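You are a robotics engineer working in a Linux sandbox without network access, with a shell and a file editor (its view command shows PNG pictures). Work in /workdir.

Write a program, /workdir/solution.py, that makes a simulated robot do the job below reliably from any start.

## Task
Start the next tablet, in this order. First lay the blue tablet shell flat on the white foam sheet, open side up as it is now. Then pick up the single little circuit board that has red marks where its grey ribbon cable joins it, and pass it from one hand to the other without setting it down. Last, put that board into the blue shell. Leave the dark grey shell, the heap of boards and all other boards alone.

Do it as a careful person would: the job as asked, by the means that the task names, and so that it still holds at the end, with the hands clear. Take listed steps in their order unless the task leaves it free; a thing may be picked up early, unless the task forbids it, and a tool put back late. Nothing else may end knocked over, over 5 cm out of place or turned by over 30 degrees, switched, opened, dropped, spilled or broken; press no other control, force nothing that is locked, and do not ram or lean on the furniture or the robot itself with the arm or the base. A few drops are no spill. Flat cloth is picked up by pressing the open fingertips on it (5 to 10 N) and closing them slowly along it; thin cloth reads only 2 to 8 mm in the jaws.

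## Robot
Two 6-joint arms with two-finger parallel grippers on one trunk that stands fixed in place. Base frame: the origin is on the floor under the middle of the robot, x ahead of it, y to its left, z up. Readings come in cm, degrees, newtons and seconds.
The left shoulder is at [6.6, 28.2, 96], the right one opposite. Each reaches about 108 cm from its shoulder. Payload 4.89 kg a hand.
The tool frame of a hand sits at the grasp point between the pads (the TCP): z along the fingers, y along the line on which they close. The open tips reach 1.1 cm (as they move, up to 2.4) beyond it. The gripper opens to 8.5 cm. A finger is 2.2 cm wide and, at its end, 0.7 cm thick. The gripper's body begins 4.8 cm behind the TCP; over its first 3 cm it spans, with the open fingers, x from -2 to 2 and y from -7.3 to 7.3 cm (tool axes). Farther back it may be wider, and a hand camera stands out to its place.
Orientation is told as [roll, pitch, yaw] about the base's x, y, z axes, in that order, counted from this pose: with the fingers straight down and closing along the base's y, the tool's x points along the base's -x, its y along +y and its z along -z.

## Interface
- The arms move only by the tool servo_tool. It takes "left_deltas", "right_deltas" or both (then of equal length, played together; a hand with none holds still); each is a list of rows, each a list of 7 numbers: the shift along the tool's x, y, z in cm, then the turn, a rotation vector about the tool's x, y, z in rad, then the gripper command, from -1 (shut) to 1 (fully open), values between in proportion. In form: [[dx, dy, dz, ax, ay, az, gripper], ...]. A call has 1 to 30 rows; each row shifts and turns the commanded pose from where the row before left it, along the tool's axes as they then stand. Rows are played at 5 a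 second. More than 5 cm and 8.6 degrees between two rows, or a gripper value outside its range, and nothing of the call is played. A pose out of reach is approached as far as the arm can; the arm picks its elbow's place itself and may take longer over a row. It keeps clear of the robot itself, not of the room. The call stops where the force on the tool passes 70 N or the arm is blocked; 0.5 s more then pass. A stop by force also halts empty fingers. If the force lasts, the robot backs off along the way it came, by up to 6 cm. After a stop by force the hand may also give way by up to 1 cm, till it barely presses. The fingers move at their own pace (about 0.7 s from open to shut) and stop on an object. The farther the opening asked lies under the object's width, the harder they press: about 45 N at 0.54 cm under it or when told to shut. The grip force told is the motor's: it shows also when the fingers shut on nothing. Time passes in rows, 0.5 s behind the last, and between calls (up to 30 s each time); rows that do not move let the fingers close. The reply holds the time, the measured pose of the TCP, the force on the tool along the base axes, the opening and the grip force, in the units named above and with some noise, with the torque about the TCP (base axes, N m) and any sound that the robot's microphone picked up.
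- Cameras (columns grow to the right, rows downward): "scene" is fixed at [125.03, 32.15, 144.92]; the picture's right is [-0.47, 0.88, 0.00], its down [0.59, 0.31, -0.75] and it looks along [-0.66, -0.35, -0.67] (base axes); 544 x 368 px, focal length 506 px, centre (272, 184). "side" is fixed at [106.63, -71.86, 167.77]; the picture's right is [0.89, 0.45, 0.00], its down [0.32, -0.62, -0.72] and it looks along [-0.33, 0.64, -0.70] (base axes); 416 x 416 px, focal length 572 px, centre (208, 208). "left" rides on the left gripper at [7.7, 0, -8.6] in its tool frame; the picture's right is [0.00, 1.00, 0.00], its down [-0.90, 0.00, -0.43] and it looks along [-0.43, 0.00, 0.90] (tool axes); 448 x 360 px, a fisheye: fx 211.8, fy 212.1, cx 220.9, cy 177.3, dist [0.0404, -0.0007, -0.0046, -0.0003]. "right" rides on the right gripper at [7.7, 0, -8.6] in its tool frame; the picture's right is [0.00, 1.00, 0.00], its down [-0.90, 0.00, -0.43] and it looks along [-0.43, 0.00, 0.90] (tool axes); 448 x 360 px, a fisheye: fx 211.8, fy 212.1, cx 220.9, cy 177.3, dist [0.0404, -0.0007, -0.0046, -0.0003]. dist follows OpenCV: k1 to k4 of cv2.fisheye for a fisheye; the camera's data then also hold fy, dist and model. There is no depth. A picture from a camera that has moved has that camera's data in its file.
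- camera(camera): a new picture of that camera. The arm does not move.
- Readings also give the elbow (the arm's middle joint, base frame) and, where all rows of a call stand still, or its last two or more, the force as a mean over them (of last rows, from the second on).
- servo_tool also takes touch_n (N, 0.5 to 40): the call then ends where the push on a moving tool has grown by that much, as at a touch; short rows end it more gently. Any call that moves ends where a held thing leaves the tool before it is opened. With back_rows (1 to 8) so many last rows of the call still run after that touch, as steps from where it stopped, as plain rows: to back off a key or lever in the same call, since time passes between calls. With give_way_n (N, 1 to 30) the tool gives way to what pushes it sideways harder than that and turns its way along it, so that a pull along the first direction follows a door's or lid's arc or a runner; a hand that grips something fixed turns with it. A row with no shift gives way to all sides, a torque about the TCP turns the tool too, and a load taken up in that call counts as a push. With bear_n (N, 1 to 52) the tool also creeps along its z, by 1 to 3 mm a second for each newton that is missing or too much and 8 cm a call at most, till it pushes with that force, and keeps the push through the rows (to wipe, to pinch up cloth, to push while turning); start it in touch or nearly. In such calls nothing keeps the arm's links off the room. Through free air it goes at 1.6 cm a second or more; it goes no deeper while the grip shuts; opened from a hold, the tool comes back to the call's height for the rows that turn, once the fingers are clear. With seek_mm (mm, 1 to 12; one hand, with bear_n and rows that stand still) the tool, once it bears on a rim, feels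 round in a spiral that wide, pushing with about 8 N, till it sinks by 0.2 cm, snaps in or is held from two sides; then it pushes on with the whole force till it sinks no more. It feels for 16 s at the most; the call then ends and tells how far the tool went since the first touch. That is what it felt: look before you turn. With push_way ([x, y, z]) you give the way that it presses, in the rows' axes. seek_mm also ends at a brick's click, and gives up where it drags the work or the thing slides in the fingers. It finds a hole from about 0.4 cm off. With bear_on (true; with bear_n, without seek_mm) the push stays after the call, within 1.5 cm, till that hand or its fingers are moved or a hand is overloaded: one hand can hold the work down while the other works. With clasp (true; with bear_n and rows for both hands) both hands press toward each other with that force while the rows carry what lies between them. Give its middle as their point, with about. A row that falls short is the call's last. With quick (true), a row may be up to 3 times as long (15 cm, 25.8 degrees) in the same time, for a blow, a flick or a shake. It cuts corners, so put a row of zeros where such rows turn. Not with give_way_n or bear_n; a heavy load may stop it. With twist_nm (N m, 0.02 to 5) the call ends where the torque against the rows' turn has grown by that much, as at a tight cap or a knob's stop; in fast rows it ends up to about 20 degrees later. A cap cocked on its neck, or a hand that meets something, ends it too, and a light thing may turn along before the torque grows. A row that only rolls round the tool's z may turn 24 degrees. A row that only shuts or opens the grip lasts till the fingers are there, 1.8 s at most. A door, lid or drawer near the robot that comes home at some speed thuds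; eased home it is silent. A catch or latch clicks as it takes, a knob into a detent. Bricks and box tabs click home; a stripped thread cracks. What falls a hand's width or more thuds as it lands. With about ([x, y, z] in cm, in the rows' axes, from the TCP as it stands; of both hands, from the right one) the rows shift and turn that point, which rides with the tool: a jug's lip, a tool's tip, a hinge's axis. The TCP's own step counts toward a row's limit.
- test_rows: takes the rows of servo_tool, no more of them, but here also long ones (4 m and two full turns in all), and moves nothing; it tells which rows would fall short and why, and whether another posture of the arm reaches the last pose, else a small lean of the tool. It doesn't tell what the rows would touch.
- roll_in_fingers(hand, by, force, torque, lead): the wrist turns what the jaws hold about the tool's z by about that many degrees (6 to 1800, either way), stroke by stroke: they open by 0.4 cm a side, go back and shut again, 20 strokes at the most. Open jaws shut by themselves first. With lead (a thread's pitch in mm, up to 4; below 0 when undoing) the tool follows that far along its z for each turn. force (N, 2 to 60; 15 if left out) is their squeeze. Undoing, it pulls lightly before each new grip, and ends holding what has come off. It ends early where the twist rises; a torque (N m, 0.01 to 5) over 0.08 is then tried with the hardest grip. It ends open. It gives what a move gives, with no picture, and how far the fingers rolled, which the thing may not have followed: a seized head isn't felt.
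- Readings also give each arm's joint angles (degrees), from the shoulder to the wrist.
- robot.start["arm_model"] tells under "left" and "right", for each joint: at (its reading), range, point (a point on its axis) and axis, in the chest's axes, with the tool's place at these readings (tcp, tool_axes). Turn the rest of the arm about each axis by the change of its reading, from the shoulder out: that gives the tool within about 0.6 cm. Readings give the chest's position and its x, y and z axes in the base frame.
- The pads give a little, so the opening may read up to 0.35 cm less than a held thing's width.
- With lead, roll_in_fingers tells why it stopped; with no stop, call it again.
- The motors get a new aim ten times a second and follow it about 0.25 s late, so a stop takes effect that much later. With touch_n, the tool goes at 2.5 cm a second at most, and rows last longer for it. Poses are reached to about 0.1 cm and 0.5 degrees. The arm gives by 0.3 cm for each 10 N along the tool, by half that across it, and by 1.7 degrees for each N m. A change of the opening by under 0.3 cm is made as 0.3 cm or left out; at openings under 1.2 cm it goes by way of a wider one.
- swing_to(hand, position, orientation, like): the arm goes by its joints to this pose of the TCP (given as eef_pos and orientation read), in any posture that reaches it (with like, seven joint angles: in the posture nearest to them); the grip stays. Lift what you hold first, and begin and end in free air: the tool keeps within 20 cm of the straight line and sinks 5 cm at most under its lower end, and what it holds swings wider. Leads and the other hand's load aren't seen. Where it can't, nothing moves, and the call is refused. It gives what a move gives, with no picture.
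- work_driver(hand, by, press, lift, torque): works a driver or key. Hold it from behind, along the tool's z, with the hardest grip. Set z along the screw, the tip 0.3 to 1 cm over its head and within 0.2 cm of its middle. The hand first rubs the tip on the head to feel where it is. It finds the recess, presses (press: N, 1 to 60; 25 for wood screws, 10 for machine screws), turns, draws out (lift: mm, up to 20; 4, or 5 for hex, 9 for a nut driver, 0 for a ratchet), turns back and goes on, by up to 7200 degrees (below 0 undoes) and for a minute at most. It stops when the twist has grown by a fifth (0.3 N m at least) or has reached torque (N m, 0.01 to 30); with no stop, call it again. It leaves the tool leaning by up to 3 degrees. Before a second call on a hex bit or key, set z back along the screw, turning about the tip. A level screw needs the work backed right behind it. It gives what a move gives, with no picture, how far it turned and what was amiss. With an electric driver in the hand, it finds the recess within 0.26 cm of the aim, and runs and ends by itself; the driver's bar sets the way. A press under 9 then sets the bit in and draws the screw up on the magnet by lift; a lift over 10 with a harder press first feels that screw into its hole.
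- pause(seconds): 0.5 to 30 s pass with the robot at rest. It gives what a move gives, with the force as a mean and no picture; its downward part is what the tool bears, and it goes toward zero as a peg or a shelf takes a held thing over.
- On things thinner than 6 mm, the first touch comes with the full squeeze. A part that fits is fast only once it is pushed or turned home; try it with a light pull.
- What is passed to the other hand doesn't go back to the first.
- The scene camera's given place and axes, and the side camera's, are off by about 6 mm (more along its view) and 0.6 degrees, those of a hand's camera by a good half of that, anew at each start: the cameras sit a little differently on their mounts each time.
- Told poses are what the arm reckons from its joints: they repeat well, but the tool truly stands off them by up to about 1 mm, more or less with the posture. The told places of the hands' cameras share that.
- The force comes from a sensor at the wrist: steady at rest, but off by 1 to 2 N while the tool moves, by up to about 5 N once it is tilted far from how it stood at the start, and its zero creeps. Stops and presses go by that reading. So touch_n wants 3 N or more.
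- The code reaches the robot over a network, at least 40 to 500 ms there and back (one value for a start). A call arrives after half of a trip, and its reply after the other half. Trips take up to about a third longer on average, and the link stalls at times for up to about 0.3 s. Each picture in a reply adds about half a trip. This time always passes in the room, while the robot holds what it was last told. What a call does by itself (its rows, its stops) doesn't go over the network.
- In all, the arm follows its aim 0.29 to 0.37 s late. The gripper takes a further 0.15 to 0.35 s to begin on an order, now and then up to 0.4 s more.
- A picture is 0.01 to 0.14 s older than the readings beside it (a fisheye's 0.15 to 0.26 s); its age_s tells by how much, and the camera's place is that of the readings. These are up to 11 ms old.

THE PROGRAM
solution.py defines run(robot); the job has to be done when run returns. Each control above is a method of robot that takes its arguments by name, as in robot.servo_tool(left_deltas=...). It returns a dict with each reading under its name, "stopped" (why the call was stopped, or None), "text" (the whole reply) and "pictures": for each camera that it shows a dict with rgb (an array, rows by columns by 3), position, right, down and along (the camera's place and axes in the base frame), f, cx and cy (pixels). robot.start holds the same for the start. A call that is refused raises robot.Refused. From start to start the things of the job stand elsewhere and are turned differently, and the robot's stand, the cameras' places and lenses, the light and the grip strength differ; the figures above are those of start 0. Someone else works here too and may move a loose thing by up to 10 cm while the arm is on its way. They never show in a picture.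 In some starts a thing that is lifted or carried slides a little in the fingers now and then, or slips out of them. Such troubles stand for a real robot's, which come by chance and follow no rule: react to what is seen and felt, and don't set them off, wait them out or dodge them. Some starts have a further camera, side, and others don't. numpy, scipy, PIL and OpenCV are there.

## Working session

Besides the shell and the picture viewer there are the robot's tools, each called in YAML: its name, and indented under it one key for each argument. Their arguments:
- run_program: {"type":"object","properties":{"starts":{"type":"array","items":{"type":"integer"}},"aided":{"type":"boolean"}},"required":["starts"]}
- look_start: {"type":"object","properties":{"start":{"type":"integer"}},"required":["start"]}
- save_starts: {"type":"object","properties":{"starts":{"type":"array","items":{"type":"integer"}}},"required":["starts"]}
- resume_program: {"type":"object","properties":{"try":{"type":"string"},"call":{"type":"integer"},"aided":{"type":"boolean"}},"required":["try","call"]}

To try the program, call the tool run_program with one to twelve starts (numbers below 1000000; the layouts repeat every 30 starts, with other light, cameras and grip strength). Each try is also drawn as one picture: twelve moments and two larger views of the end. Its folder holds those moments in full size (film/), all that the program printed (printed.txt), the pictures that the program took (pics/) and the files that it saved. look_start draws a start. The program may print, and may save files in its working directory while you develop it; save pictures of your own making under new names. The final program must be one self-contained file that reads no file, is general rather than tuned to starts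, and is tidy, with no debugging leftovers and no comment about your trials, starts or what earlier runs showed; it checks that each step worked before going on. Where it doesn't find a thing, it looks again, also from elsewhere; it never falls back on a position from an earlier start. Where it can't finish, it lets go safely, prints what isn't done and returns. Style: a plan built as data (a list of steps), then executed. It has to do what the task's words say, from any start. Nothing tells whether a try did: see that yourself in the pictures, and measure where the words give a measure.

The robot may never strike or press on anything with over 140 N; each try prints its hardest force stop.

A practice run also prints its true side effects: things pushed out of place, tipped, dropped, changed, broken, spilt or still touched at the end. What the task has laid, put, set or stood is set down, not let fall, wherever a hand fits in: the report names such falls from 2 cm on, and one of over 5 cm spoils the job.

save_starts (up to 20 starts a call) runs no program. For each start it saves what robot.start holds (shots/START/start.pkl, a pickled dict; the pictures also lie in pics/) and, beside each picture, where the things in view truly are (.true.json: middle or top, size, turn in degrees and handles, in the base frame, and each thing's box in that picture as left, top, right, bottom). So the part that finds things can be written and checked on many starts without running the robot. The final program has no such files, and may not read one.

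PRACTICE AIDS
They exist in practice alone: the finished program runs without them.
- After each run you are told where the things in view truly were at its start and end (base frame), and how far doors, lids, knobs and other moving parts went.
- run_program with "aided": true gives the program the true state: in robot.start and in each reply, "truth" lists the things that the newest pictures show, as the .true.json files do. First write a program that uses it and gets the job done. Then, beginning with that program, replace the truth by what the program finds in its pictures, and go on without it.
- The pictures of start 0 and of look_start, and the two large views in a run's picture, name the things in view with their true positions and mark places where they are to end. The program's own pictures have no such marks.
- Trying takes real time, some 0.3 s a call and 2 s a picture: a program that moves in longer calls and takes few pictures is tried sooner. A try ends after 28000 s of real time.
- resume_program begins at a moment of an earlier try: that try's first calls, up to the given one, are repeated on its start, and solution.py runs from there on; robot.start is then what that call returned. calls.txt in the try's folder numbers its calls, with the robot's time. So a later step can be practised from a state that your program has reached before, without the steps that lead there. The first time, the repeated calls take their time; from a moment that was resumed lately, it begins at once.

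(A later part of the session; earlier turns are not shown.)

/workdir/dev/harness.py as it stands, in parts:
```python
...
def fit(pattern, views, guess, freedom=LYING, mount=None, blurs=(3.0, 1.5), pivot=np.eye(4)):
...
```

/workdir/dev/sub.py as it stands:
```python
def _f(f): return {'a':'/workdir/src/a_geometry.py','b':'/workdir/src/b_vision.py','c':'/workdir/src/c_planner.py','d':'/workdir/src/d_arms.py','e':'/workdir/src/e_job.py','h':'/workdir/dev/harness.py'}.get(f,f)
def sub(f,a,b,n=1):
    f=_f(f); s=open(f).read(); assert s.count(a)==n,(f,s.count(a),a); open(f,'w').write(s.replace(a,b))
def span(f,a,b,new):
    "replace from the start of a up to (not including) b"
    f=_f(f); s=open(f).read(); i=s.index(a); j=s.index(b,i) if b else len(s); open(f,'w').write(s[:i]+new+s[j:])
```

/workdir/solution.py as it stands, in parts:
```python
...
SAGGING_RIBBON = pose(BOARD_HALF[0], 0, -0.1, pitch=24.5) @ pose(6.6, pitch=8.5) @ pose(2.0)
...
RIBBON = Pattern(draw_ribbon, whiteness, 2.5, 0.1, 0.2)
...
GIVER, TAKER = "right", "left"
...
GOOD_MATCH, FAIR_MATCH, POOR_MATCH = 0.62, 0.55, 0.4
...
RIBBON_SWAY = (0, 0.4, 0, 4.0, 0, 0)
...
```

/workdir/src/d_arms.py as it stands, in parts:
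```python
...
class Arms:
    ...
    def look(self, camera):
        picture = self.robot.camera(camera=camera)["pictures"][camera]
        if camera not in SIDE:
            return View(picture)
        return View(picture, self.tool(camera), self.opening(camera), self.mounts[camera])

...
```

```bash
cd /workdir && ls && cat build.sh && awk 'length>120 {print FILENAME": "FNR}' solution.py && cat src/e_job.py
```

```text
build.sh
dev
mont.py
pics
runs
shots
solution.py
src
start0
v
#!/bin/sh
# build.sh [dev]
cd /workdir; cat src/[a-e]_*.py > solution.py; [ "$1" = dev ] && cat dev/harness.py >> solution.py; python3 -c "import solution"; wc -l solution.py
solution.py: 1193
# ---------------------------------------------------------------- the job

GIVER, TAKER = "right", "left"
LOOKOUTS = [(78, 16, 112, 90), (70, 8, 110, 0), (80, 13, 105, -70), (72, 22, 114, 40)]
# Ways to look at a point: distance, spin and slant.
FROM_ABOVE = [(19, 0, 10)]
AROUND = [(17, 80, 0), (17, 0, 32), (17, -80, 0)]
CIRCLE = [(17, 110, 26), (17, 0, 32), (17, -110, 26)]
GOOD_MATCH, FAIR_MATCH, POOR_MATCH = 0.62, 0.55, 0.4
HEAP_GAP = 15.0
PINCH_OPENING, BOARD_OPENING = 2.0, 4.0
LOW_CARRY, HIGH_CARRY = 0.5, 3.5
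FOAM_THICKNESS, RIM_HEIGHT = 0.28, 0.7
BOARD_HEIGHTS = np.linspace(BENCH_Z + 0.4, BOARD_ON_SPONGE_Z, 4)
CARRY_Z, PASS_HEIGHT, RIBBON_UP = BOARD_ON_SPONGE_Z + 1.7, 3.8, -22
SHELL_IN_HAND = (0.5, 0.1, 0.3, 1.0, 6.0, 8.0)
BOARD_IN_HAND = (0.2, 0.5, 0.4, 2.0, 2.0, 8.0)
SLIDES = [(y, z, roll) for roll in (0, -15, 15, -30) for y in (0, 0.7, -0.7) for z in (0, -0.6)]
BOARD_LOOSE = (1.0, 1.0, 1.0, 10.0, 6.0, 10.0)
RIBBON_SWAY = (0, 0.4, 0, 4.0, 0, 0)
# Places for the board on the shell's floor, along and across the shell from its middle.
BERTHS = [(-4.5, -1), (-4.5, 0.5), (-6, -1), (-6, 0.5), (-7.5, -1), (-6, 2), (-7.5, -2.5)]

# Tool poses in the board's frame. For the pass, the hands take its long edges at opposite ends.
GRIP_ON_SPONGE = fingers_on(0, -2.1, -0.75, 90, 0, 2.6)
GRIP_FROM_HAND = fingers_on(0, 0.95, -1.0, 90, -68, 2.6)
# Grips of a fallen board, each with a cost. On a hard surface only the corners of leaning fingers get
# low enough to bite, best on the short edges; upright fingers serve where an end of the board is raised.
LEANS = (25, 35, 15, 45)
GRIPS_ON_GROUND = [(tool, cost) for side in (-1, 1)
                   for y, yaw, width, leans, cost in ((0, 90 + 90 * side, 4.4, LEANS, 0),
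                                                      (1.9 * side, -90 * side, 2.6, LEANS, 0.15),
                                                      (1.75 * side, 90, 2.6, (0,), 0.25),
                                                      (1.0 * side, 90, 2.6, (0,), 0.25))
                   for lean in leans for tool in both_ways(0, y, 0, yaw, lean, width)]


def find(patterns, views, z, name, area=WORK_AREA):
    """The pose in an area where the views show most of one of the patterns."""
    sightings = [fit(pattern, views, guess) for pattern in patterns
                 for guess in search(pattern, views, *area, z, count=2)]
    best = max(sightings, key=lambda sighting: sighting.score * sighting.seen, default=None)
    if best is None or best.score * best.seen < POOR_MATCH:
        raise Setback(f"the {name} is not to be seen")
    return best.pose


def refit(pattern, view, guess, name, least=GOOD_MATCH, **options):
    """The exact pose of a thing that should lie close to a guess."""
    sighting = fit(pattern, [view], guess, blurs=(5.0, 3.0, 1.5), **options)
    if sighting.score < least:
        raise Setback(f"the {name} is not where it was expected")
    return sighting.pose


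def unflipped(frame):
    return pose(*place_of(frame), wrap(yaw_of(frame), 180))


def width_in(grip):
    """The board's width between fingers that hold it with this grip."""
    return 2 * BOARD_HALF[np.argmax(np.abs(grip[:2, 1]))]


def bite(grip):
    """How deep the board's edge lies within the pad, for the finger that has less of it."""
    axis = np.argmax(np.abs(grip[:2, 1]))
    outline = grid((-1, -1), (1, 1), 0.05) * [*BOARD_HALF, 0] - [0, 0, BOARD_THICKNESS / 2]
    edges = apply(np.linalg.inv(grip), outline.take([0, -1], axis).swapaxes(0, axis))
    depth = np.minimum(tip_reach(width_in(grip)) - edges[..., 2], 1.1 - np.abs(edges[..., 0]))
    return depth.max(1).min() - 2 * (1 - abs(grip[axis, 1]))


def level(frame, z):
    return pose(*place_of(frame)[:2], z, yaw_of(frame))


def rolled(board, roll):
    """The board with one end raised."""
    return raised(board, BOARD_HALF[1] * abs(np.sin(np.radians(roll)))) @ pose(roll=roll)


def aloft(board):
    """The board lifted for a carry, with its ribbon raised so that it snags nothing."""
    return rolled(level(board, CARRY_Z) @ pose(pitch=RIBBON_UP), roll_of(board))


def rests_on(sponge):
    """Poses of the board in the middle of the sponge, with its ribbon toward the free part of the bench."""
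    return [pose(*place_of(sponge)[:2], BOARD_ON_SPONGE_Z, yaw) @ pose(x=-0.7) for yaw in (70, 90, 50, 35, 20)]


def within(shell, points, margin):
    return np.all(box_distance(apply(np.linalg.inv(shell), points)[..., :2], -SHELL_HALF, SHELL_HALF) < -margin)


class Job:
    """What is known about the things, and the steps that act on them. A pose of None means: not known."""

    def __init__(self, robot):
        self.arms = Arms(robot)
        self.foam = self.shell = self.board = self.lost_at = None
        self.holder = self.in_hand = self.picked_at = None
        self.failed_grips = []
        self.passed = self.finished = False
        self.views, self.surveys, self.calibrated, self.mishaps = [], 0, set(), []

    # -- looking

    def overview(self):
        """Pictures of the whole bench as it is now, each time from another place."""
        if not self.views:
            x, y, z, yaw = LOOKOUTS[self.surveys % len(LOOKOUTS)]
            self.surveys += 1
            for hand in SIDE:
                if self.holder is None:
                    self.use(hand)
                    self.arms.travel(hand, pose(x, SIDE[hand] * y + 6, z, -SIDE[hand] * yaw) @ DOWN, WIDE_OPEN)
                    self.views.append(self.arms.look(hand))
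                    self.arms.park(hand)
            self.views += [self.arms.look(name) for name in self.arms.fixed_cameras]
        return self.views

    def use(self, hand):
        """Make room for a hand."""
        if self.holder != OTHER[hand]:
            self.arms.park(OTHER[hand])

    def find_foam(self):
        self.put_board_back()
        self.foam = unflipped(find([FOAM, FOAM_BORDER], self.overview(), FOAM_Z, "foam sheet"))
        self.arms.obstacles = self.arms.obstacles or equipment(self.foam)

    def board_spots(self):
        """Where to look for the board: where it left the hand, then what the overview shows clear of the heap."""
        if self.lost_at is not None:
            spot, self.lost_at = self.lost_at, None
            yield np.array([*spot[:2], SPONGE_Z])
        area = (WORK_AREA[0][0], self.foam[1, 3] - HEAP_GAP), WORK_AREA[1]
        sightings = [fit(BOARD, [view], guess) for view in self.overview() for z in BOARD_HEIGHTS[[0, -1]]
                     for guess in search(BOARD, [view], *area, z)]
        tried = []
        for sighting in sorted(sightings, key=score_of, reverse=True):
            spot = place_of(sighting.pose)
            if len(tried) < 3 and all(np.linalg.norm(spot[:2] - other[:2]) > 4 for other in tried):
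                tried.append(spot)
                yield spot

    def find_board(self):
        for spot in self.board_spots():
            hand = self.hand_for(spot)
            views = self.arms.look_from(hand, spot, FROM_ABOVE)
            rough = marked_board(views, spot, BOARD_HEIGHTS) if views else None
            if rough and len(self.calibrated) < 2 and rough.score > GOOD_MATCH:
                spot = place_of(rough.pose)
                lying = max((fit(BOARD, views, guess) for z in BOARD_HEIGHTS[[0, -1]]
                             for guess in search(BOARD, views, spot[:2] - 3, spot[:2] + 3, z, coarse=1)), key=score_of)
                self.board = self.calibrate(OTHER[hand], self.calibrate(hand, lying.pose, views), [])
                return
            if rough and len(self.calibrated) == 2 and rough.score > POOR_MATCH:
                spot = place_of(rough.pose)
                exact = marked_board(views + self.arms.look_from(hand, spot, CIRCLE), spot, BOARD_HEIGHTS, BOARD_LOOSE)
                if exact.score > FAIR_MATCH:
                    self.board = exact.pose
                    return
        raise Setback("the board with the red marks is not to be seen")

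    def calibrate(self, hand, guess, views):
        """Seen from several sides, the lying board shows both its own pose and how the camera sits on the hand."""
        self.use(hand)
        views = views + self.arms.look_from(hand, place_of(guess), AROUND)
        mount = self.arms.mounts[hand]
        sighting = fit(BOARD, views, guess, LYING, mount, (5.0, 3.0, 1.5))
        if len(views) < 2 or sighting.score < GOOD_MATCH or np.linalg.norm(mount) > 1.5:
            mount[:] = 0
            raise Setback("the pictures of the board do not agree")
        self.calibrated.add(hand)
        self.views += views
        return sighting.pose

    def hand_for(self, point):
        hand = "left" if point[1] > 12 else "right"
        self.use(hand)
        return hand

    def find_closely(self, rough, exact, z, distance, name, area=WORK_AREA):
        guess = find([rough], self.overview(), z, name, area)
        view = self.arms.look_at(self.hand_for(place_of(guess)), place_of(guess), distance, 0, 5)
        self.views.append(view)
        return refit(exact, view, guess, name)

    def find_shell(self):
        self.put_board_back()
        shell = self.find_closely(SHELL, SHELL_BLUE, SHELL_Z, 28, "blue shell")
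        self.views.append(self.look_at_foam())
        self.shell = shell

    def look_at_foam(self):
        self.use("right")
        middle = place_of(self.foam)
        view = self.arms.look_at("right", middle, 27, 65, 5)
        self.foam = None
        self.foam = unflipped(find([FOAM_BORDER], [view], FOAM_Z, "foam sheet", (middle[:2] - 11, middle[:2] + 11)))
        return view

    # -- the shell

    def shell_on_foam(self):
        return foam_distance(apply(between(self.foam, self.shell), SHELL_OUTLINE)).max() < 1.0

    def move_shell(self):
        """Carry the shell to the foam, or to where another pinch can take over."""
        if self.holder:
            self.put_board_back()
            return
        bench = Bench(self.overview(), self.foam, self.shell, self.board)
        leg = plan_leg(bench, self.shell, self.arms.obstacles, self.mishaps)
        hand = leg.pinch.hand
        shell, self.shell, self.views = self.shell, None, []
        self.use(hand)
        try:
            self.carry_shell(bench, leg, self.pinch_shell(leg.pinch, shell))
        finally:
            self.let_go(hand, PINCH_OPENING)
        shell = shell_poses(leg.path[-1])
        if bench.gaps(shell)[2] < 0:
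            self.shell = refit(SHELL_BLUE, self.look_at_foam(), raised(shell, FOAM_THICKNESS), "blue shell")

    def pinch_shell(self, pinch, shell):
        """Shut the fingers on the shell's wall; returns the tool's pose in the shell's frame."""
        arms, hand, planned = self.arms, pinch.hand, shell
        arms.travel(hand, raised(shell @ pinch.tool, 7), PINCH_OPENING)
        for height in (2.0, 0.6):
            shell = refit(SHELL_BLUE, arms.look(hand), shell, "blue shell")
            distance, angle = difference(planned, shell)
            if distance > 1.5 or angle > 6:
                raise Setback("the blue shell has moved")
            arms.creep(hand, [raised(shell @ pinch.tool, height)])
        touched = arms.feel_down(hand, 1.1)
        if not touched or arms.tool(hand)[2, 3] > (shell @ pinch.tool)[2, 3] + 0.45:
            self.mishaps.append(pinch.spot)
            raise Setback("the fingers did not come down beside the shell's wall")
        if arms.grip(hand, SHUT) > 0.9 or not arms.holds(hand):
            self.mishaps.append(pinch.spot)
            raise Setback("the fingers missed the shell's wall")
        return between(shell, arms.tool(hand))

    def carry_shell(self, bench, leg, grip):
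        """Slide the shell out from under the ribbon if need be, lift it, and carry it along the path."""
        arms, hand = self.arms, leg.pinch.hand
        path = shell_poses(leg.path)
        path[0] = arms.tool(hand) @ np.linalg.inv(grip)
        _, ribbon, foam = bench.gaps(path)
        free = np.flatnonzero(ribbon < 1.5).max(initial=-1) + 1
        if free:
            free = min(free, len(path) - 1)
            arms.creep(hand, raised(path[:free + 1], LOW_CARRY) @ grip, 1.0)
        near = max(free, np.argmax(np.append(foam[:-1] < 3, True)) - 1)
        for first, last in ((free, near), (near, len(path) - 1)):
            arms.follow(hand, raised(path[first:last + 1], HIGH_CARRY) @ grip, 1.3)
            grip = self.shell_grip(leg.pinch, grip)
        floor = raised(path[-1], FOAM_THICKNESS if foam[-1] < 0 else 0)
        arms.follow(hand, [raised(floor, HIGH_CARRY) @ grip, raised(floor, 1.2) @ grip], 0.6)

    def shell_grip(self, pinch, grip):
        """See how the shell hangs in the fingers now."""
        if not self.arms.holds(pinch.hand):
            raise Setback("the shell has slipped out of the fingers")
        tool = self.arms.tool(pinch.hand)
        shell = refit(SHELL_BLUE, self.arms.look(pinch.hand), tool @ np.linalg.inv(grip), "blue shell",
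                      freedom=SHELL_IN_HAND, pivot=WALL_SPOTS[pinch.spot].pose)
        if apply(shell, SHELL_OUTLINE)[:, 2].min() < SHELL_Z + 0.7:
            raise Setback("the shell sags in the fingers")
        return between(shell, tool)

    def let_go(self, hand, opening):
        """Set down whatever the hand holds, and lift the fingers clear."""
        arms = self.arms
        if arms.holds(hand):
            arms.feel_down(hand, arms.tool(hand)[2, 3] - BENCH_Z - 1)
            arms.rise(hand, 0.1)
            arms.grip(hand, opening)
        arms.rise(hand, 3)

    # -- the board

    def board_on_sponge(self):
        return self.board[2, 3] > SPONGE_Z - 0.5 and tilt_of(self.board) < 15

    def board_in_shell(self):
        corners = apply(self.board, BOARD_CORNERS)
        return self.holder is None and self.board[2, 3] < BENCH_Z + 2 and within(self.shell, corners, 0)

    def board_in_order(self):
        return self.holder or (self.board_in_shell() if self.passed else self.board_on_sponge() and self.sponge_grips())

    def ground(self, points, sponge):
        """The height of what lies under points: bench, foam, shell, ribbon, or the sponge as far as it gives."""
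        on_foam, on_shell, on_sponge, on_board = (apply(np.linalg.inv(frame), points)[..., :2]
                                                  for frame in (self.foam, self.shell, sponge, level(self.board, 0)))
        wall = box_distance(on_shell, -SHELL_HALF, SHELL_HALF)
        height = BENCH_Z + FOAM_THICKNESS * (foam_distance(on_foam) < 0)
        height += np.select([wall > 0.2, wall > -0.45], [0, RIM_HEIGHT], SHELL_FLOOR)
        height[box_distance(on_sponge, -SPONGE_HALF, SPONGE_HALF) < 0.2] = SPONGE_Z - 0.45
        on_ribbon = box_distance(on_board, (0, -0.5), (RIBBON_TIP, 0.5)) < 0
        return np.maximum(height, (self.board[2, 3] - 0.1) * on_ribbon)

    def ground_grips(self, sponge):
        """Grips of the fallen board with the fingers as low as they get, and their numbers; the surest first."""
        lowest = level(self.board, apply(self.board, BOARD_CORNERS)[:, 2].min() - 0.7)
        grips = []
        for number, (tool, cost) in enumerate(GRIPS_ON_GROUND):
            half = width_in(tool) / 2
            tip = grid((-1.1, half), (1.1, half + 1.3), 0.22).reshape(-1, 3) + [0, 0, tip_reach(2 * half)]
            tips = apply(lowest @ tool, np.concatenate([tip, tip * [1, -1, 1]]))
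            grip = between(self.board, raised(lowest @ tool, max(np.max(self.ground(tips, sponge) - tips[:, 2]), 0)))
            eye = apply(grip, [HAND_CAMERA])[0]
            merit = min(bite(grip) - cost, 0.25) + min(eye[2] / np.linalg.norm(eye) - 0.45, 0)
            merit -= abs(155 - tilt_of(grip)) / 500 + 0.2 * self.failed_grips.count(number)
            grips.append((-merit, number, grip))
        return [(number, grip) for _, number, grip in sorted(grips)]

    def can_carry(self, hand, grip, landing):
        """Whether the hand gets the board from where it lies to a landing without a long turn of the wrist."""
        first, last = aloft(self.board) @ grip, aloft(landing) @ grip
        way = np.array([self.board @ grip, first, *sweep(hand, first, last, 8), landing @ grip])
        return self.arms.fits(hand, way) and np.ptp(posture(hand, way).spin) < 130

    def fetch_board(self):
        """Pick the board up from where it fell. It goes back on its sponge or, once passed, into the shell."""
        before_foam = WORK_AREA[0], (self.foam[0, 3] - FOAM_HALF[0], WORK_AREA[1][1])
        sponge = self.find_closely(SPONGE, SPONGE, SPONGE_Z, 20, "sponge", before_foam)
        hand, places = (TAKER, self.berths()) if self.passed else (GIVER, rests_on(sponge))
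        places = [rolled(place, share * roll_of(self.board)) for share in (0, 0.4, 0.8) for place in places]
        for number, grip in self.ground_grips(sponge):
            landings = [landing for landing in places if self.can_carry(hand, grip, landing)]
            if landings:
                break
        else:
            raise Setback(f"the {hand} hand cannot get at the board")
        self.failed_grips.append(number)
        self.shell = None
        self.grasp_board(hand, grip, on_ground=True)
        self.failed_grips.pop()
        self.lay_board(landings)

    def sponge_grips(self):
        board = level(self.board, BOARD_ON_SPONGE_Z)
        grips = [pose(yaw=turn) @ GRIP_ON_SPONGE for turn in (0, -13, 13)]
        return [grip for grip in grips if self.arms.fits(GIVER, board @ grip)]

    def pick_board(self):
        self.board = self.picked_at = level(self.board, BOARD_ON_SPONGE_Z)
        self.grasp_board(GIVER, self.sponge_grips()[0], on_ground=False)

    def grasp_board(self, hand, grip, on_ground):
        arms, board, width = self.arms, self.board, width_in(grip)
        pattern, least = (BOARD_FACE, POOR_MATCH) if on_ground else (BOARD, FAIR_MATCH)
        self.board, self.views = None, []
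        self.use(hand)
        arms.travel(hand, raised(board @ grip, 6), width + 3.4)
        try:
            for height in (2.0, 0.9):
                board = refit(pattern, arms.look(hand), board, "board", least)
                arms.asked[hand] = width + (1.1 if on_ground else 1.3)
                arms.creep(hand, [raised(board @ grip, height)])
            if on_ground:
                arms.feel_down(hand, 1.4)
                arms.rise(hand, 0.08)
                arms.grip(hand, width - 0.7, steps=6)
            else:
                arms.follow(hand, [board @ grip], 0.3)
                arms.grip(hand, SHUT)
                board = level(arms.tool(hand) @ np.linalg.inv(GRIP_ON_SPONGE), board[2, 3])
            self.holder, self.in_hand = hand, between(arms.tool(hand), board)
            self.lift_board(board)
            if not on_ground:
                self.free_ribbon()
        except Setback:
            self.drop_hold(hand)
            raise

    def lift_board(self, board):
        """Lift the board, and turn it a little where the wrist is near the end of its range."""
        spin = posture(self.holder, self.arms.tool(self.holder)).spin
        unwound = board @ pose(yaw=-10 * np.sign(spin) * (abs(spin) > 150 and board[2, 3] > SPONGE_Z))
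        self.carry_board([raised(board, 1.0), raised(unwound, 1.7) @ pose(pitch=RIBBON_UP), aloft(unwound)], 0.6)
        self.check_held()

    def free_ribbon(self):
        """A ribbon that does not rise with the board is caught in the sponge; it is slid out over the sponge's edge."""
        for _ in range(2):
            ribbon = fit(RIBBON, [self.arms.look(GIVER)], self.board @ SAGGING_RIBBON, RIBBON_SWAY, blurs=(5.0, 3.0, 1.5))
            if ribbon.score > FAIR_MATCH:
                return
            board = level(self.board, BOARD_ON_SPONGE_Z)
            ahead = board @ pose(x=2.5)
            self.carry_board([raised(board, 1.0), raised(board, 0.5), raised(ahead, 0.5)], 0.5)
            self.lift_board(ahead)

    def holds_board(self, hand, grip):
        return self.arms.holds(hand) and abs(self.arms.opening(hand) - width_in(grip)) < 0.45

    def carry_board(self, poses, pace):
        self.arms.follow(self.holder, np.array(poses) @ np.linalg.inv(self.in_hand), pace)

    def check_held(self):
        if not self.holds_board(self.holder, np.linalg.inv(self.in_hand)):
            raise Setback("the board is not in the fingers")
        self.board = self.arms.tool(self.holder) @ self.in_hand

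    def drop_hold(self, hand):
        """Set the board down under the hand, if it is still there; where it lies then has to be seen anew."""
        self.holder, self.board, self.views, self.lost_at = None, None, [], place_of(self.arms.tool(hand))
        self.let_go(hand, self.arms.opening(hand) + 1.4)

    def lay_board(self, landings):
        """Lower the board at the first of these poses that the arm's room allows, and let go."""
        arms, hand, grip = self.arms, self.holder, np.linalg.inv(self.in_hand)
        try:
            landing = next((landing for landing in landings if arms.fits(hand, landing @ grip)), None)
            if landing is None:
                raise Setback(f"the {hand} hand does not reach the board's place")
            above = raised(landing, max(self.board[2, 3] - landing[2, 3], 1.7)) @ pose(pitch=RIBBON_UP)
            count = 1 + int(sum(difference(self.board, above)) / 5)
            arms.follow(hand, sweep(hand, arms.tool(hand), above @ grip, count), 1.0)
            self.carry_board([raised(landing, 1.5) @ pose(pitch=RIBBON_UP + 4), raised(landing, 0.8)], 0.6)
        finally:
            self.drop_hold(hand)
        return landing

    def see_held_board(self):
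        """Measure with both hands' cameras how the board sits in the fingers; it may have slid."""
        self.check_held()
        views = [self.arms.look(hand) for hand in SIDE]
        best = Sighting(self.board, 0, 0)
        for y, z, roll in SLIDES:
            if best.score < 0.75:
                guess = self.board @ pose(0, y, z, roll=roll)
                best = max(best, fit(BOARD_FACE, views, guess, BOARD_IN_HAND, blurs=(3.0, 2.0, 1.2)), key=score_of)
        if best.score < FAIR_MATCH:
            raise Setback("the board does not show in the fingers")
        self.board, self.in_hand = best.pose, between(self.arms.tool(self.holder), best.pose)

    def put_board_back(self):
        """Free the hand that holds the board by laying it back on its sponge."""
        if self.holder:
            self.board = self.arms.tool(self.holder) @ self.in_hand
            landings = [rolled(rest, roll) for roll in (0, 15, 25) for rest in rests_on(self.picked_at)]
            grip = np.linalg.inv(self.in_hand)
            self.lay_board([rest for rest in landings if self.can_carry(self.holder, grip, rest)])

    def berths(self):
        """Level poses of the board on the shell's floor that have the ribbon inside too, the roomiest first."""
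        floor = BENCH_Z + FOAM_THICKNESS + SHELL_FLOOR + BOARD_THICKNESS
        axis = pose(*place_of(self.shell)[:2], floor, wrap(yaw_of(self.shell) + 90, 180))
        poses = [axis @ pose(x, y, 0, yaw) for x, y in BERTHS for yaw in (15, 8, 22, 0, -10, 30)]
        return [berth for berth in poses if within(self.shell, apply(berth, [(RIBBON_TIP, 0, 0)]), 2)]

    def station(self):
        """The board's pose for the pass: low above the shell, with its ribbon held up clear of the rim."""
        berths, obstacles = np.array(self.berths())[:, None], self.arms.obstacles
        stations = raised(berths, PASS_HEIGHT) @ pose(pitch=RIBBON_UP, roll=[18, 14, 22, 10])
        room = np.minimum(leeway(GIVER, stations @ np.linalg.inv(self.in_hand), obstacles),
                          leeway(TAKER, stations @ GRIP_FROM_HAND, obstacles))
        room = np.minimum(room, 1 + leeway(TAKER, rolled(berths, 21) @ GRIP_FROM_HAND, obstacles))
        if room.max() < 0:
            raise Setback("there is no place where both hands reach the board")
        return stations.reshape(-1, 4, 4)[np.argmax(np.minimum(room, 1.5))]

    def pass_board(self):
        """Hand the board over. If that fails it goes back on its sponge, to be picked up anew."""
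        arms = self.arms
        try:
            station = self.station()
            above = raised(station, 0.7) @ np.linalg.inv(self.in_hand)
            arms.follow(GIVER, sweep(GIVER, arms.tool(GIVER), above, 20), 1.3)
            self.carry_board([station], 1.0)
            self.check_held()
            self.take_board()
        except Setback:
            self.recover()
            self.put_board_back()
            raise
        self.holder, self.in_hand, self.passed = TAKER, between(arms.tool(TAKER), self.board), True
        arms.grip(GIVER, BOARD_OPENING)
        away = pose(*(self.board[:3, :3] @ (0, -1.5, 0))) @ arms.tool(GIVER)
        arms.follow(GIVER, [away @ pose(z=-2), raised(away @ pose(z=-4), 6)], 1.0)

    def meeting(self, distance=0.0):
        """The taker's pose on the free end, or short of it. The hands keep their angle even if the board has tipped."""
        tipped = roll_of(GRIP_ON_SPONGE @ self.in_hand)
        return self.board @ pose(y=1.3, roll=-tipped) @ pose(y=-1.3) @ GRIP_FROM_HAND @ pose(z=-distance)

    def take_board(self):
        """Shut the taker's fingers on the free end of the held board, or withdraw them."""
        arms = self.arms
        try:
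            arms.travel(TAKER, raised(self.meeting(10), 3), BOARD_OPENING + 0.4)
            for distance in (5.0, 2.5):
                arms.follow(TAKER, [self.meeting(distance)], 1.0)
                self.see_held_board()
            arms.creep(TAKER, [self.meeting()], 0.4)
            arms.grip(TAKER, SHUT)
            if not self.holds_board(TAKER, GRIP_FROM_HAND):
                raise Setback(f"the {TAKER} hand did not get the board")
        except Setback:
            arms.grip(TAKER, BOARD_OPENING + 0.4)
            arms.follow(TAKER, [arms.tool(TAKER) @ pose(z=-6)], 1.0)
            arms.park(TAKER)
            raise

    def put_board(self):
        """Lay the board on the shell's floor, as flat as the arm's room allows."""
        self.use(TAKER)
        self.check_held()
        shell, self.shell = self.shell, None
        self.shell = refit(SHELL_BLUE, self.arms.look(TAKER), shell, "blue shell", FAIR_MATCH)
        if not self.shell_on_foam():
            raise Setback("the blue shell no longer lies on the foam")
        berths = sorted(self.berths(), key=lambda berth: sum(difference(level(self.board, berth[2, 3]), berth)))
        landings = [rolled(berth, roll) for berth in berths for roll in (15, 18, 21, 25, 30, 36, 42)]
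        self.board = level(self.lay_board(landings), berths[0][2, 3])

    def finish(self):
        """Look the result over from above, and take both hands away."""
        view = self.look_at_foam()
        shell, self.shell = self.shell, None
        self.shell = refit(SHELL_BLUE, view, shell, "blue shell")
        board, self.board = self.board, None
        self.board = refit(BOARD, view, board, "board")
        for hand in SIDE:
            self.arms.park(hand)
        self.finished = self.shell_on_foam() and self.board_in_shell()

    def recover(self):
        """After a setback nothing seen before is trusted to be where it was."""
        self.views = []
        if self.holder and not self.holds_board(self.holder, np.linalg.inv(self.in_hand)):
            self.holder, self.board, self.lost_at = None, None, place_of(self.arms.tool(self.holder))


Step = namedtuple("Step", "name act done tries")
PLAN = [
    Step("find the foam sheet", Job.find_foam, lambda job: job.foam is not None, 5),
    Step("find the board with the red marks", Job.find_board, lambda job: job.board is not None, 6),
    Step("find the blue shell", Job.find_shell, lambda job: job.shell is not None, 6),
    Step("lay the shell on the foam", Job.move_shell, Job.shell_on_foam, 12),
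    Step("fetch the board, if it has fallen", Job.fetch_board, Job.board_in_order, 10),
    Step("pick up the board", Job.pick_board, lambda job: job.holder or job.passed, 8),
    Step("pass the board to the other hand", Job.pass_board, lambda job: job.passed, 10),
    Step("put the board into the shell", Job.put_board, Job.board_in_shell, 5),
    Step("check the result and clear the hands", Job.finish, lambda job: job.finished, 4),
]
MAX_STEPS = 120


def run(robot):
    """Do the first step of the plan that is not done, till none is left; a setback can undo an earlier one."""
    job, setbacks = Job(robot), dict.fromkeys(PLAN, 0)
    for count in range(MAX_STEPS + 1):
        step = next((step for step in PLAN if not step.done(job)), None)
        if step is None:
            print("Done: the shell lies on the foam, and the board, passed from hand to hand, lies in the shell.")
            return
        if setbacks[step] == step.tries or count == MAX_STEPS:
            give_up(job, step)
            return
        try:
            step.act(job)
            setbacks[step] = 0
        except (Setback, robot.Refused) as trouble:
            print(f"Trying to {step.name}: {trouble}.")
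            setbacks[step] += 1
            job.recover()


def give_up(job, step):
    for action in (job.put_board_back, lambda: job.arms.park("left"), lambda: job.arms.park("right")):
        try:
            action()
        except (Setback, job.arms.robot.Refused) as trouble:
            print(f"While letting go: {trouble}.")
    print("Not done: " + "; ".join(later.name for later in PLAN[PLAN.index(step):]) + ".")
```

```bash
cd /workdir && python3 - <<'EOF'
exec(open('/workdir/dev/sub.py').read())
sub('e','''            ribbon = fit(RIBBON, [self.arms.look(GIVER)], self.board @ SAGGING_RIBBON, RIBBON_SWAY, blurs=(5.0, 3.0, 1.5))
            if ribbon.score > FAIR_MATCH:
''','''            views = [self.arms.look(GIVER)]
            if fit(RIBBON, views, self.board @ SAGGING_RIBBON, RIBBON_SWAY, blurs=(5.0, 3.0, 1.5)).score > FAIR_MATCH:
''')
EOF
./build.sh; awk 'length>120 {print FILENAME": "FNR}' solution.py; cat src/d_arms.py; cat dev/harness.py dev/x2.py dev/x3.py
```

```text
1384 solution.py
# ---------------------------------------------------------------- moving and looking

WIDE_OPEN, SHUT = 8.5, 0.0
TRAVEL_Z = BENCH_Z + 11
PARKED = {"left": pose(50, 38, 106) @ DOWN, "right": pose(50, -26, 106) @ DOWN}
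OTHER = {"left": "right", "right": "left"}
TOUCH_N = 4


class Arms:
    """The robot's two arms and its cameras."""

    def __init__(self, robot):
        self.robot, self.readings = robot, robot.start
        self.asked = {hand: WIDE_OPEN for hand in SIDE}
        self.mounts = {hand: np.zeros(3) for hand in SIDE}
        self.fixed_cameras = [name for name in robot.start["pictures"] if name not in SIDE]
        self.obstacles = []

    def tool(self, hand):
        roll, pitch, yaw = self.readings[hand + "_orientation"]
        return pose(*self.readings[hand + "_eef_pos"], yaw, pitch, roll) @ DOWN

    def opening(self, hand):
        return self.readings[hand + "_opening"]

    def holds(self, hand):
        """Whether something keeps the fingers from closing as far as they were told."""
        return self.opening(hand) > self.asked[hand] + 0.13

    def fits(self, hand, tools):
        return np.min(leeway(hand, np.asarray(tools), self.obstacles)) >= 0

    def look(self, camera):
        picture = self.robot.camera(camera=camera)["pictures"][camera]
        if camera not in SIDE:
            return View(picture)
        return View(picture, self.tool(camera), self.opening(camera), self.mounts[camera])

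    def play(self, hand, rows, **options):
        """Play rows. True if they ended at a touch that was asked for; any other stop is a setback."""
        for first in range(0, len(rows), 30):
            self.readings = self.robot.servo_tool(**{hand + "_deltas": rows[first:first + 30]}, **options)
            stopped = self.readings["stopped"]
            if stopped and "touch_n" in options and "as was asked" in stopped:
                return True
            if stopped and "left the tool" in stopped:
                self.asked[hand] = self.opening(hand) + 1
            if stopped:
                raise Setback(f"the {hand} arm stopped: {stopped}")
        return False

    def row(self, hand, step=np.eye(4)):
        turn = Rotation.from_matrix(step[:3, :3]).as_rotvec()
        return [float(value) for value in (*place_of(step), *turn, 2 * self.asked[hand] / WIDE_OPEN - 1)]

    def follow(self, hand, poses, pace=2.0, **options):
        """Move through the poses by at most pace cm a row, and come to rest."""
        way = [self.tool(hand)]
        for target in poses:
            start = way[-1]
            distance, angle = difference(start, target)
            count = int(np.ceil(max(distance / pace, angle / min(2 + 3 * pace, 8)) - 0.02))
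            way += [blend(start, target, (index + 1) / count) for index in range(count)]
        rows = [self.row(hand, between(*pair)) for pair in zip(way, way[1:])]
        return self.play(hand, rows + [self.row(hand)], **options)

    def creep(self, hand, poses, pace=0.5):
        """Move slowly where nothing should be met."""
        if self.follow(hand, poses, pace, touch_n=2 * TOUCH_N):
            raise Setback(f"the {hand} hand met something")

    def feel_down(self, hand, depth):
        """Sink till the tool touches. True if it did so within the depth."""
        return self.follow(hand, [raised(self.tool(hand), -depth)], 0.15, touch_n=TOUCH_N)

    def rise(self, hand, height, pace=1.0):
        self.follow(hand, [raised(self.tool(hand), height)], pace)

    def grip(self, hand, opening, steps=1):
        rows = []
        for value in np.linspace(self.asked[hand], opening, steps + 1)[1:]:
            self.asked[hand] = value
            rows.append(self.row(hand))
        self.play(hand, rows + rows[-1:] * 3)
        return self.opening(hand)

    def travel(self, hand, target, opening=None):
        """Take an empty hand to a pose in free air, over whatever lies on the bench."""
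        start = self.tool(hand)
        distance, angle = difference(start, target)
        if distance < 0.5 and angle < 2 and opening in (None, self.asked[hand]):
            return
        ways = []
        for level in (TRAVEL_Z, TRAVEL_Z + 9, TRAVEL_Z + 18):
            first, last = (raised(tool, max(level - tool[2, 3], 0)) for tool in (start, target))
            ends = np.array([first, last])
            count = int(max(difference(*ends)[0] / 3.5, np.ptp(posture(hand, ends).spin) / 7, angle / 7)) + 1
            ways.append([first, *sweep(hand, first, last, count), target])
        way = max(ways, key=lambda poses: min(np.min(leeway(hand, np.array(poses), self.obstacles)), -0.5))
        if way[0][2, 3] > start[2, 3] + 1:
            self.follow(hand, way[:1])
        self.asked[hand] = self.asked[hand] if opening is None else opening
        self.follow(hand, way[1:], 4.0)
        distance, angle = difference(self.tool(hand), target)
        if distance > 1.5 or angle > 5:
            raise Setback(f"the {hand} arm did not get where it was sent")

    def park(self, hand):
        self.travel(hand, PARKED[hand], WIDE_OPEN)

    def viewpoint(self, hand, point, distance, spin, slant=0):
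        """A tool pose from which the hand's camera sees a point, or None.

        spin turns the hand from the arm's direction; slant is the angle from straight ahead toward the fingers.
        """
        heading = np.degrees(np.arctan2(point[1] - SIDE[hand] * ARM_BASE[1], point[0] - ARM_BASE[0]))
        target = pose(*HAND_CAMERA) @ pose(pitch=-slant) @ pose(z=distance) @ pose(pitch=slant)
        for lean in range(0, 45, 5):
            tool = pose(*point, heading, -lean) @ pose(yaw=spin) @ DOWN @ np.linalg.inv(target)
            if self.fits(hand, tool):
                return tool
        return None

    def look_at(self, hand, point, distance, spin, slant=0):
        tool = self.viewpoint(hand, point, distance, spin, slant)
        if tool is None:
            raise Setback(f"the {hand} hand cannot look there")
        self.travel(hand, tool, WIDE_OPEN)
        return self.look(hand)

    def look_from(self, hand, point, ways):
        """Pictures of a point, taken in those of several ways that the arm can manage."""
        return [self.look_at(hand, point, *way) for way in ways if self.viewpoint(hand, point, *way) is not None]




# ======== DEV HARNESS (not part of the final program) ========
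import pickle as _pk, time as _tm, traceback as _tb
np.set_printoptions(precision=2, suppress=True, linewidth=220)
_T = {}; _fits = []; _now = [0]
def _log(*a):
    with open('log.txt', 'a') as f: print('%6.1f' % _now[0], *a, file=f)
def _p(P): return np.array([*P[:3, 3], *Rotation.from_matrix(P[:3, :3]).as_euler('xyz', degrees=True)[::-1]])
def _truth(r):
    seen = {}
    for t in r.get('truth', []) or []: seen.setdefault(t['name'], t)
    out = []
    for n, t in seen.items():
        if n in ('tablet shell', 'returned board', 'foam sheet', 'sponge', 'screw shaker', 'wrist strap'):
            k = (t['centre'], t.get('yaw'), t.get('tilt'), t.get('foot_top_z'))
            o = _T.get(n)
            if o is None or k != (o['centre'], o.get('yaw'), o.get('tilt'), o.get('foot_top_z')): out.append('%s%s' % (n.split()[-1 if n != 'foam sheet' else 0], k))
            _T[n] = t
    return ' '.join(out)
class _Robot:
    def __init__(s, r): s.r = r; s.start = dict(r.start); s.start['pictures'] = r.start.get('pictures') or {'scene': 0}; s.Refused = r.Refused; s.n = 0; _log('start', _truth(r.start))
    def camera(s, **k):
        r = s.r.camera(**k); s.n += 1; _log('#%d cam' % s.n, k['camera'], _truth(r)); return r
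    def servo_tool(s, **k):
        r = s.r.servo_tool(**k); s.n += 1; _now[0] = r['time']; h = 'left' if 'left_deltas' in k else 'right'
        _log('#%d' % s.n, h, len(k[h + '_deltas']), {a: b for a, b in k.items() if 'deltas' not in a} or '', r[h + '_eef_pos'], r[h + '_orientation'], 'F', r[h + '_wrist_force'], 'o', r[h + '_opening'], (r['stopped'] or '')[:50], _truth(r), *[l for l in r['text'].split('\n') if 'sound' in l or 'heard' in l])
        return r
_fit = fit
def fit(pattern, views, guess, freedom=LYING, mount=None, blurs=(3.0, 1.5), pivot=np.eye(4)):
    r = _fit(pattern, views, guess, freedom, mount, blurs, pivot)
    name = [n for n, v in globals().items() if v is pattern][0]
    t = _T.get({'SH': 'tablet shell', 'FO': 'foam sheet', 'SP': 'sponge'}.get(name[:2], 'returned board'))
    e = '' if t is None else np.array([*(r.pose[:3, 3] - t['centre']), wrap(yaw_of(r.pose) - (t.get('yaw') or 0)), tilt_of(r.pose) - (t.get('tilt') or 0)])
    if len(blurs) != 2:
        _log('  fit', name, len(views), _p(r.pose), 'score %.2f seen %.2f' % (r.score, r.seen), 'ERR', e, '' if mount is None else ('mount', mount))
    if len(blurs) != 2: _fits.append((name, [(v.lens, v.tool, v.opening, None if v.mount is None else v.mount.copy()) for v in views], guess, freedom, mount is not None, blurs, t, r.pose, r.score, _now[0]))
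    return r
_marked = marked_board
def marked_board(views, spot, heights, *a):
    r = _marked(views, spot, heights, *a); t = _T.get('returned board')
    _log('  marked', len(views), _p(r.pose), '%.2f' % r.score, '' if not t else ('ERR', r.pose[:3, 3] - t['centre'], t.get('tilt'))); return r
_grasp = Job.grasp_board
def _g(job, hand, grip, on_ground):
    _log('  GRASP', hand, on_ground, job.failed_grips, 'w', width_in(grip), 'bite %.2f' % bite(grip), 'up', -grip[:3, 2]); return _grasp(job, hand, grip, on_ground)
Job.grasp_board = _g
_plan = plan_leg
def plan_leg(bench, shell, obstacles, mishaps):
    cv2.imwrite('clutter%d.png' % _now[0], np.uint8(np.clip(bench.clutter[::-1, ::-1] * 40 + 100, 0, 255)))
    l = _plan(bench, shell, obstacles, mishaps); g = bench.gaps(shell_poses(l.path))
    _log('  LEG', l.pinch.hand, 'spot', l.pinch.spot, 'lean %.0f' % (180 - tilt_of(l.pinch.tool)), l.path[0], l.path[-1], 'edge', bench.edge, 'clut %.1f' % g[0].min()); return l
def _wrap(step):
    def act(job):
        _log('=== ', step.name)
        try: step.act(job)
        except Exception as e: _log('!!! ', repr(e)); raise
    return step._replace(act=act)
PLAN = [_wrap(s) for s in PLAN]
_run = run
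def run(robot):
    try: _run(_Robot(robot))
    except Exception: _log(_tb.format_exc()); raise
    finally:
        with open('fits.pkl', 'wb') as f: _pk.dump(_fits, f)
# forced drops during the carry
_st = {'n': 0}
_follow = Arms.follow
_pass = [s for s in PLAN if 'pass the' in s.name][0].act
SHARES = [(0.25, 0.6, 1.0), (0.35, 0.25, 0.8), (0.5, 0.15, 0.7), (0.6, 0.4, 0.9), (0.7, 0.2, 0.5), (0.2, 0.75, 0.3)]
def _drop_pass(job):
    shares = SHARES[int(abs(job.arms.robot.start['left_eef_pos'][0] * 100 + job.arms.robot.start['right_eef_pos'][1] * 137)) % 6]
    if _st['n'] >= len(shares): return _pass(job)
    share = shares[_st['n']]; _st['n'] += 1
    def follow(arms, hand, poses, pace=2.0, **o):
        Arms.follow = _follow
        n = int(share * len(poses)); _follow(arms, hand, poses[:n], pace)
        _log('FORCED DROP', share); arms.grip(hand, 3.4); arms.look(hand); arms.asked[hand] = 4.4
        raise Setback('forced drop')
    Arms.follow = follow
    return _pass(job)
PLAN = [s._replace(act=_drop_pass if 'pass the' in s.name else s.act, tries=s.tries + 4) for s in PLAN]
# forced troubles: belief shifts standing for a mover, a post-pass drop, a failed pass, no side camera
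_st = {}
def _once(key):
    first = key not in _st; _st[key] = 1; return first
def _mode(job): return int(abs(job.arms.robot.start['left_eef_pos'][0] * 100 + job.arms.robot.start['right_eef_pos'][1] * 137))
def _patch(word, before):
    global PLAN
    def wrap_(step):
        def act(job):
            before(job); step.act(job)
        return step._replace(act=act)
    PLAN = [wrap_(s) if word in s.name else s for s in PLAN]
def _noside(job): job.arms.fixed_cameras = ['scene']
_patch('find the foam', _noside)
def _shell_moved(job):
    if _once('shell'):
        a = _mode(job) % 4; d = [(0, 7), (6, 3), (2.5, 0), (-3, 5)][a]
        _log('FORCED shell shift', d); job.shell = pose(*d) @ job.shell
_patch('lay the shell', _shell_moved)
def _board_moved(job):
    if _once('board'):
        a = _mode(job) % 3; d = [(0, 7), (-2, 2), (6, 3)][a]
        _log('FORCED board shift', d); job.board = pose(*d) @ job.board
_patch('pick up the board', _board_moved)
def _late(job):
    if _once('late'):
        m = _mode(job) % 5; _log('FORCED late', m)
        if m < 2:
            job.arms.grip('left', 3.6); job.arms.asked['left'] = 4.6; raise Setback('forced drop')
        if m == 2: job.shell = pose(6, -4) @ job.shell
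        if m >= 3:
            job.arms.follow('left', [pose(*((-6, 3, 0) if m == 3 else (0, 4, 0))) @ job.arms.tool('left')], 1.0)
            job.arms.grip('left', 3.6); job.arms.asked['left'] = 4.6; raise Setback('forced drop')
_patch('put the board', _late)
```

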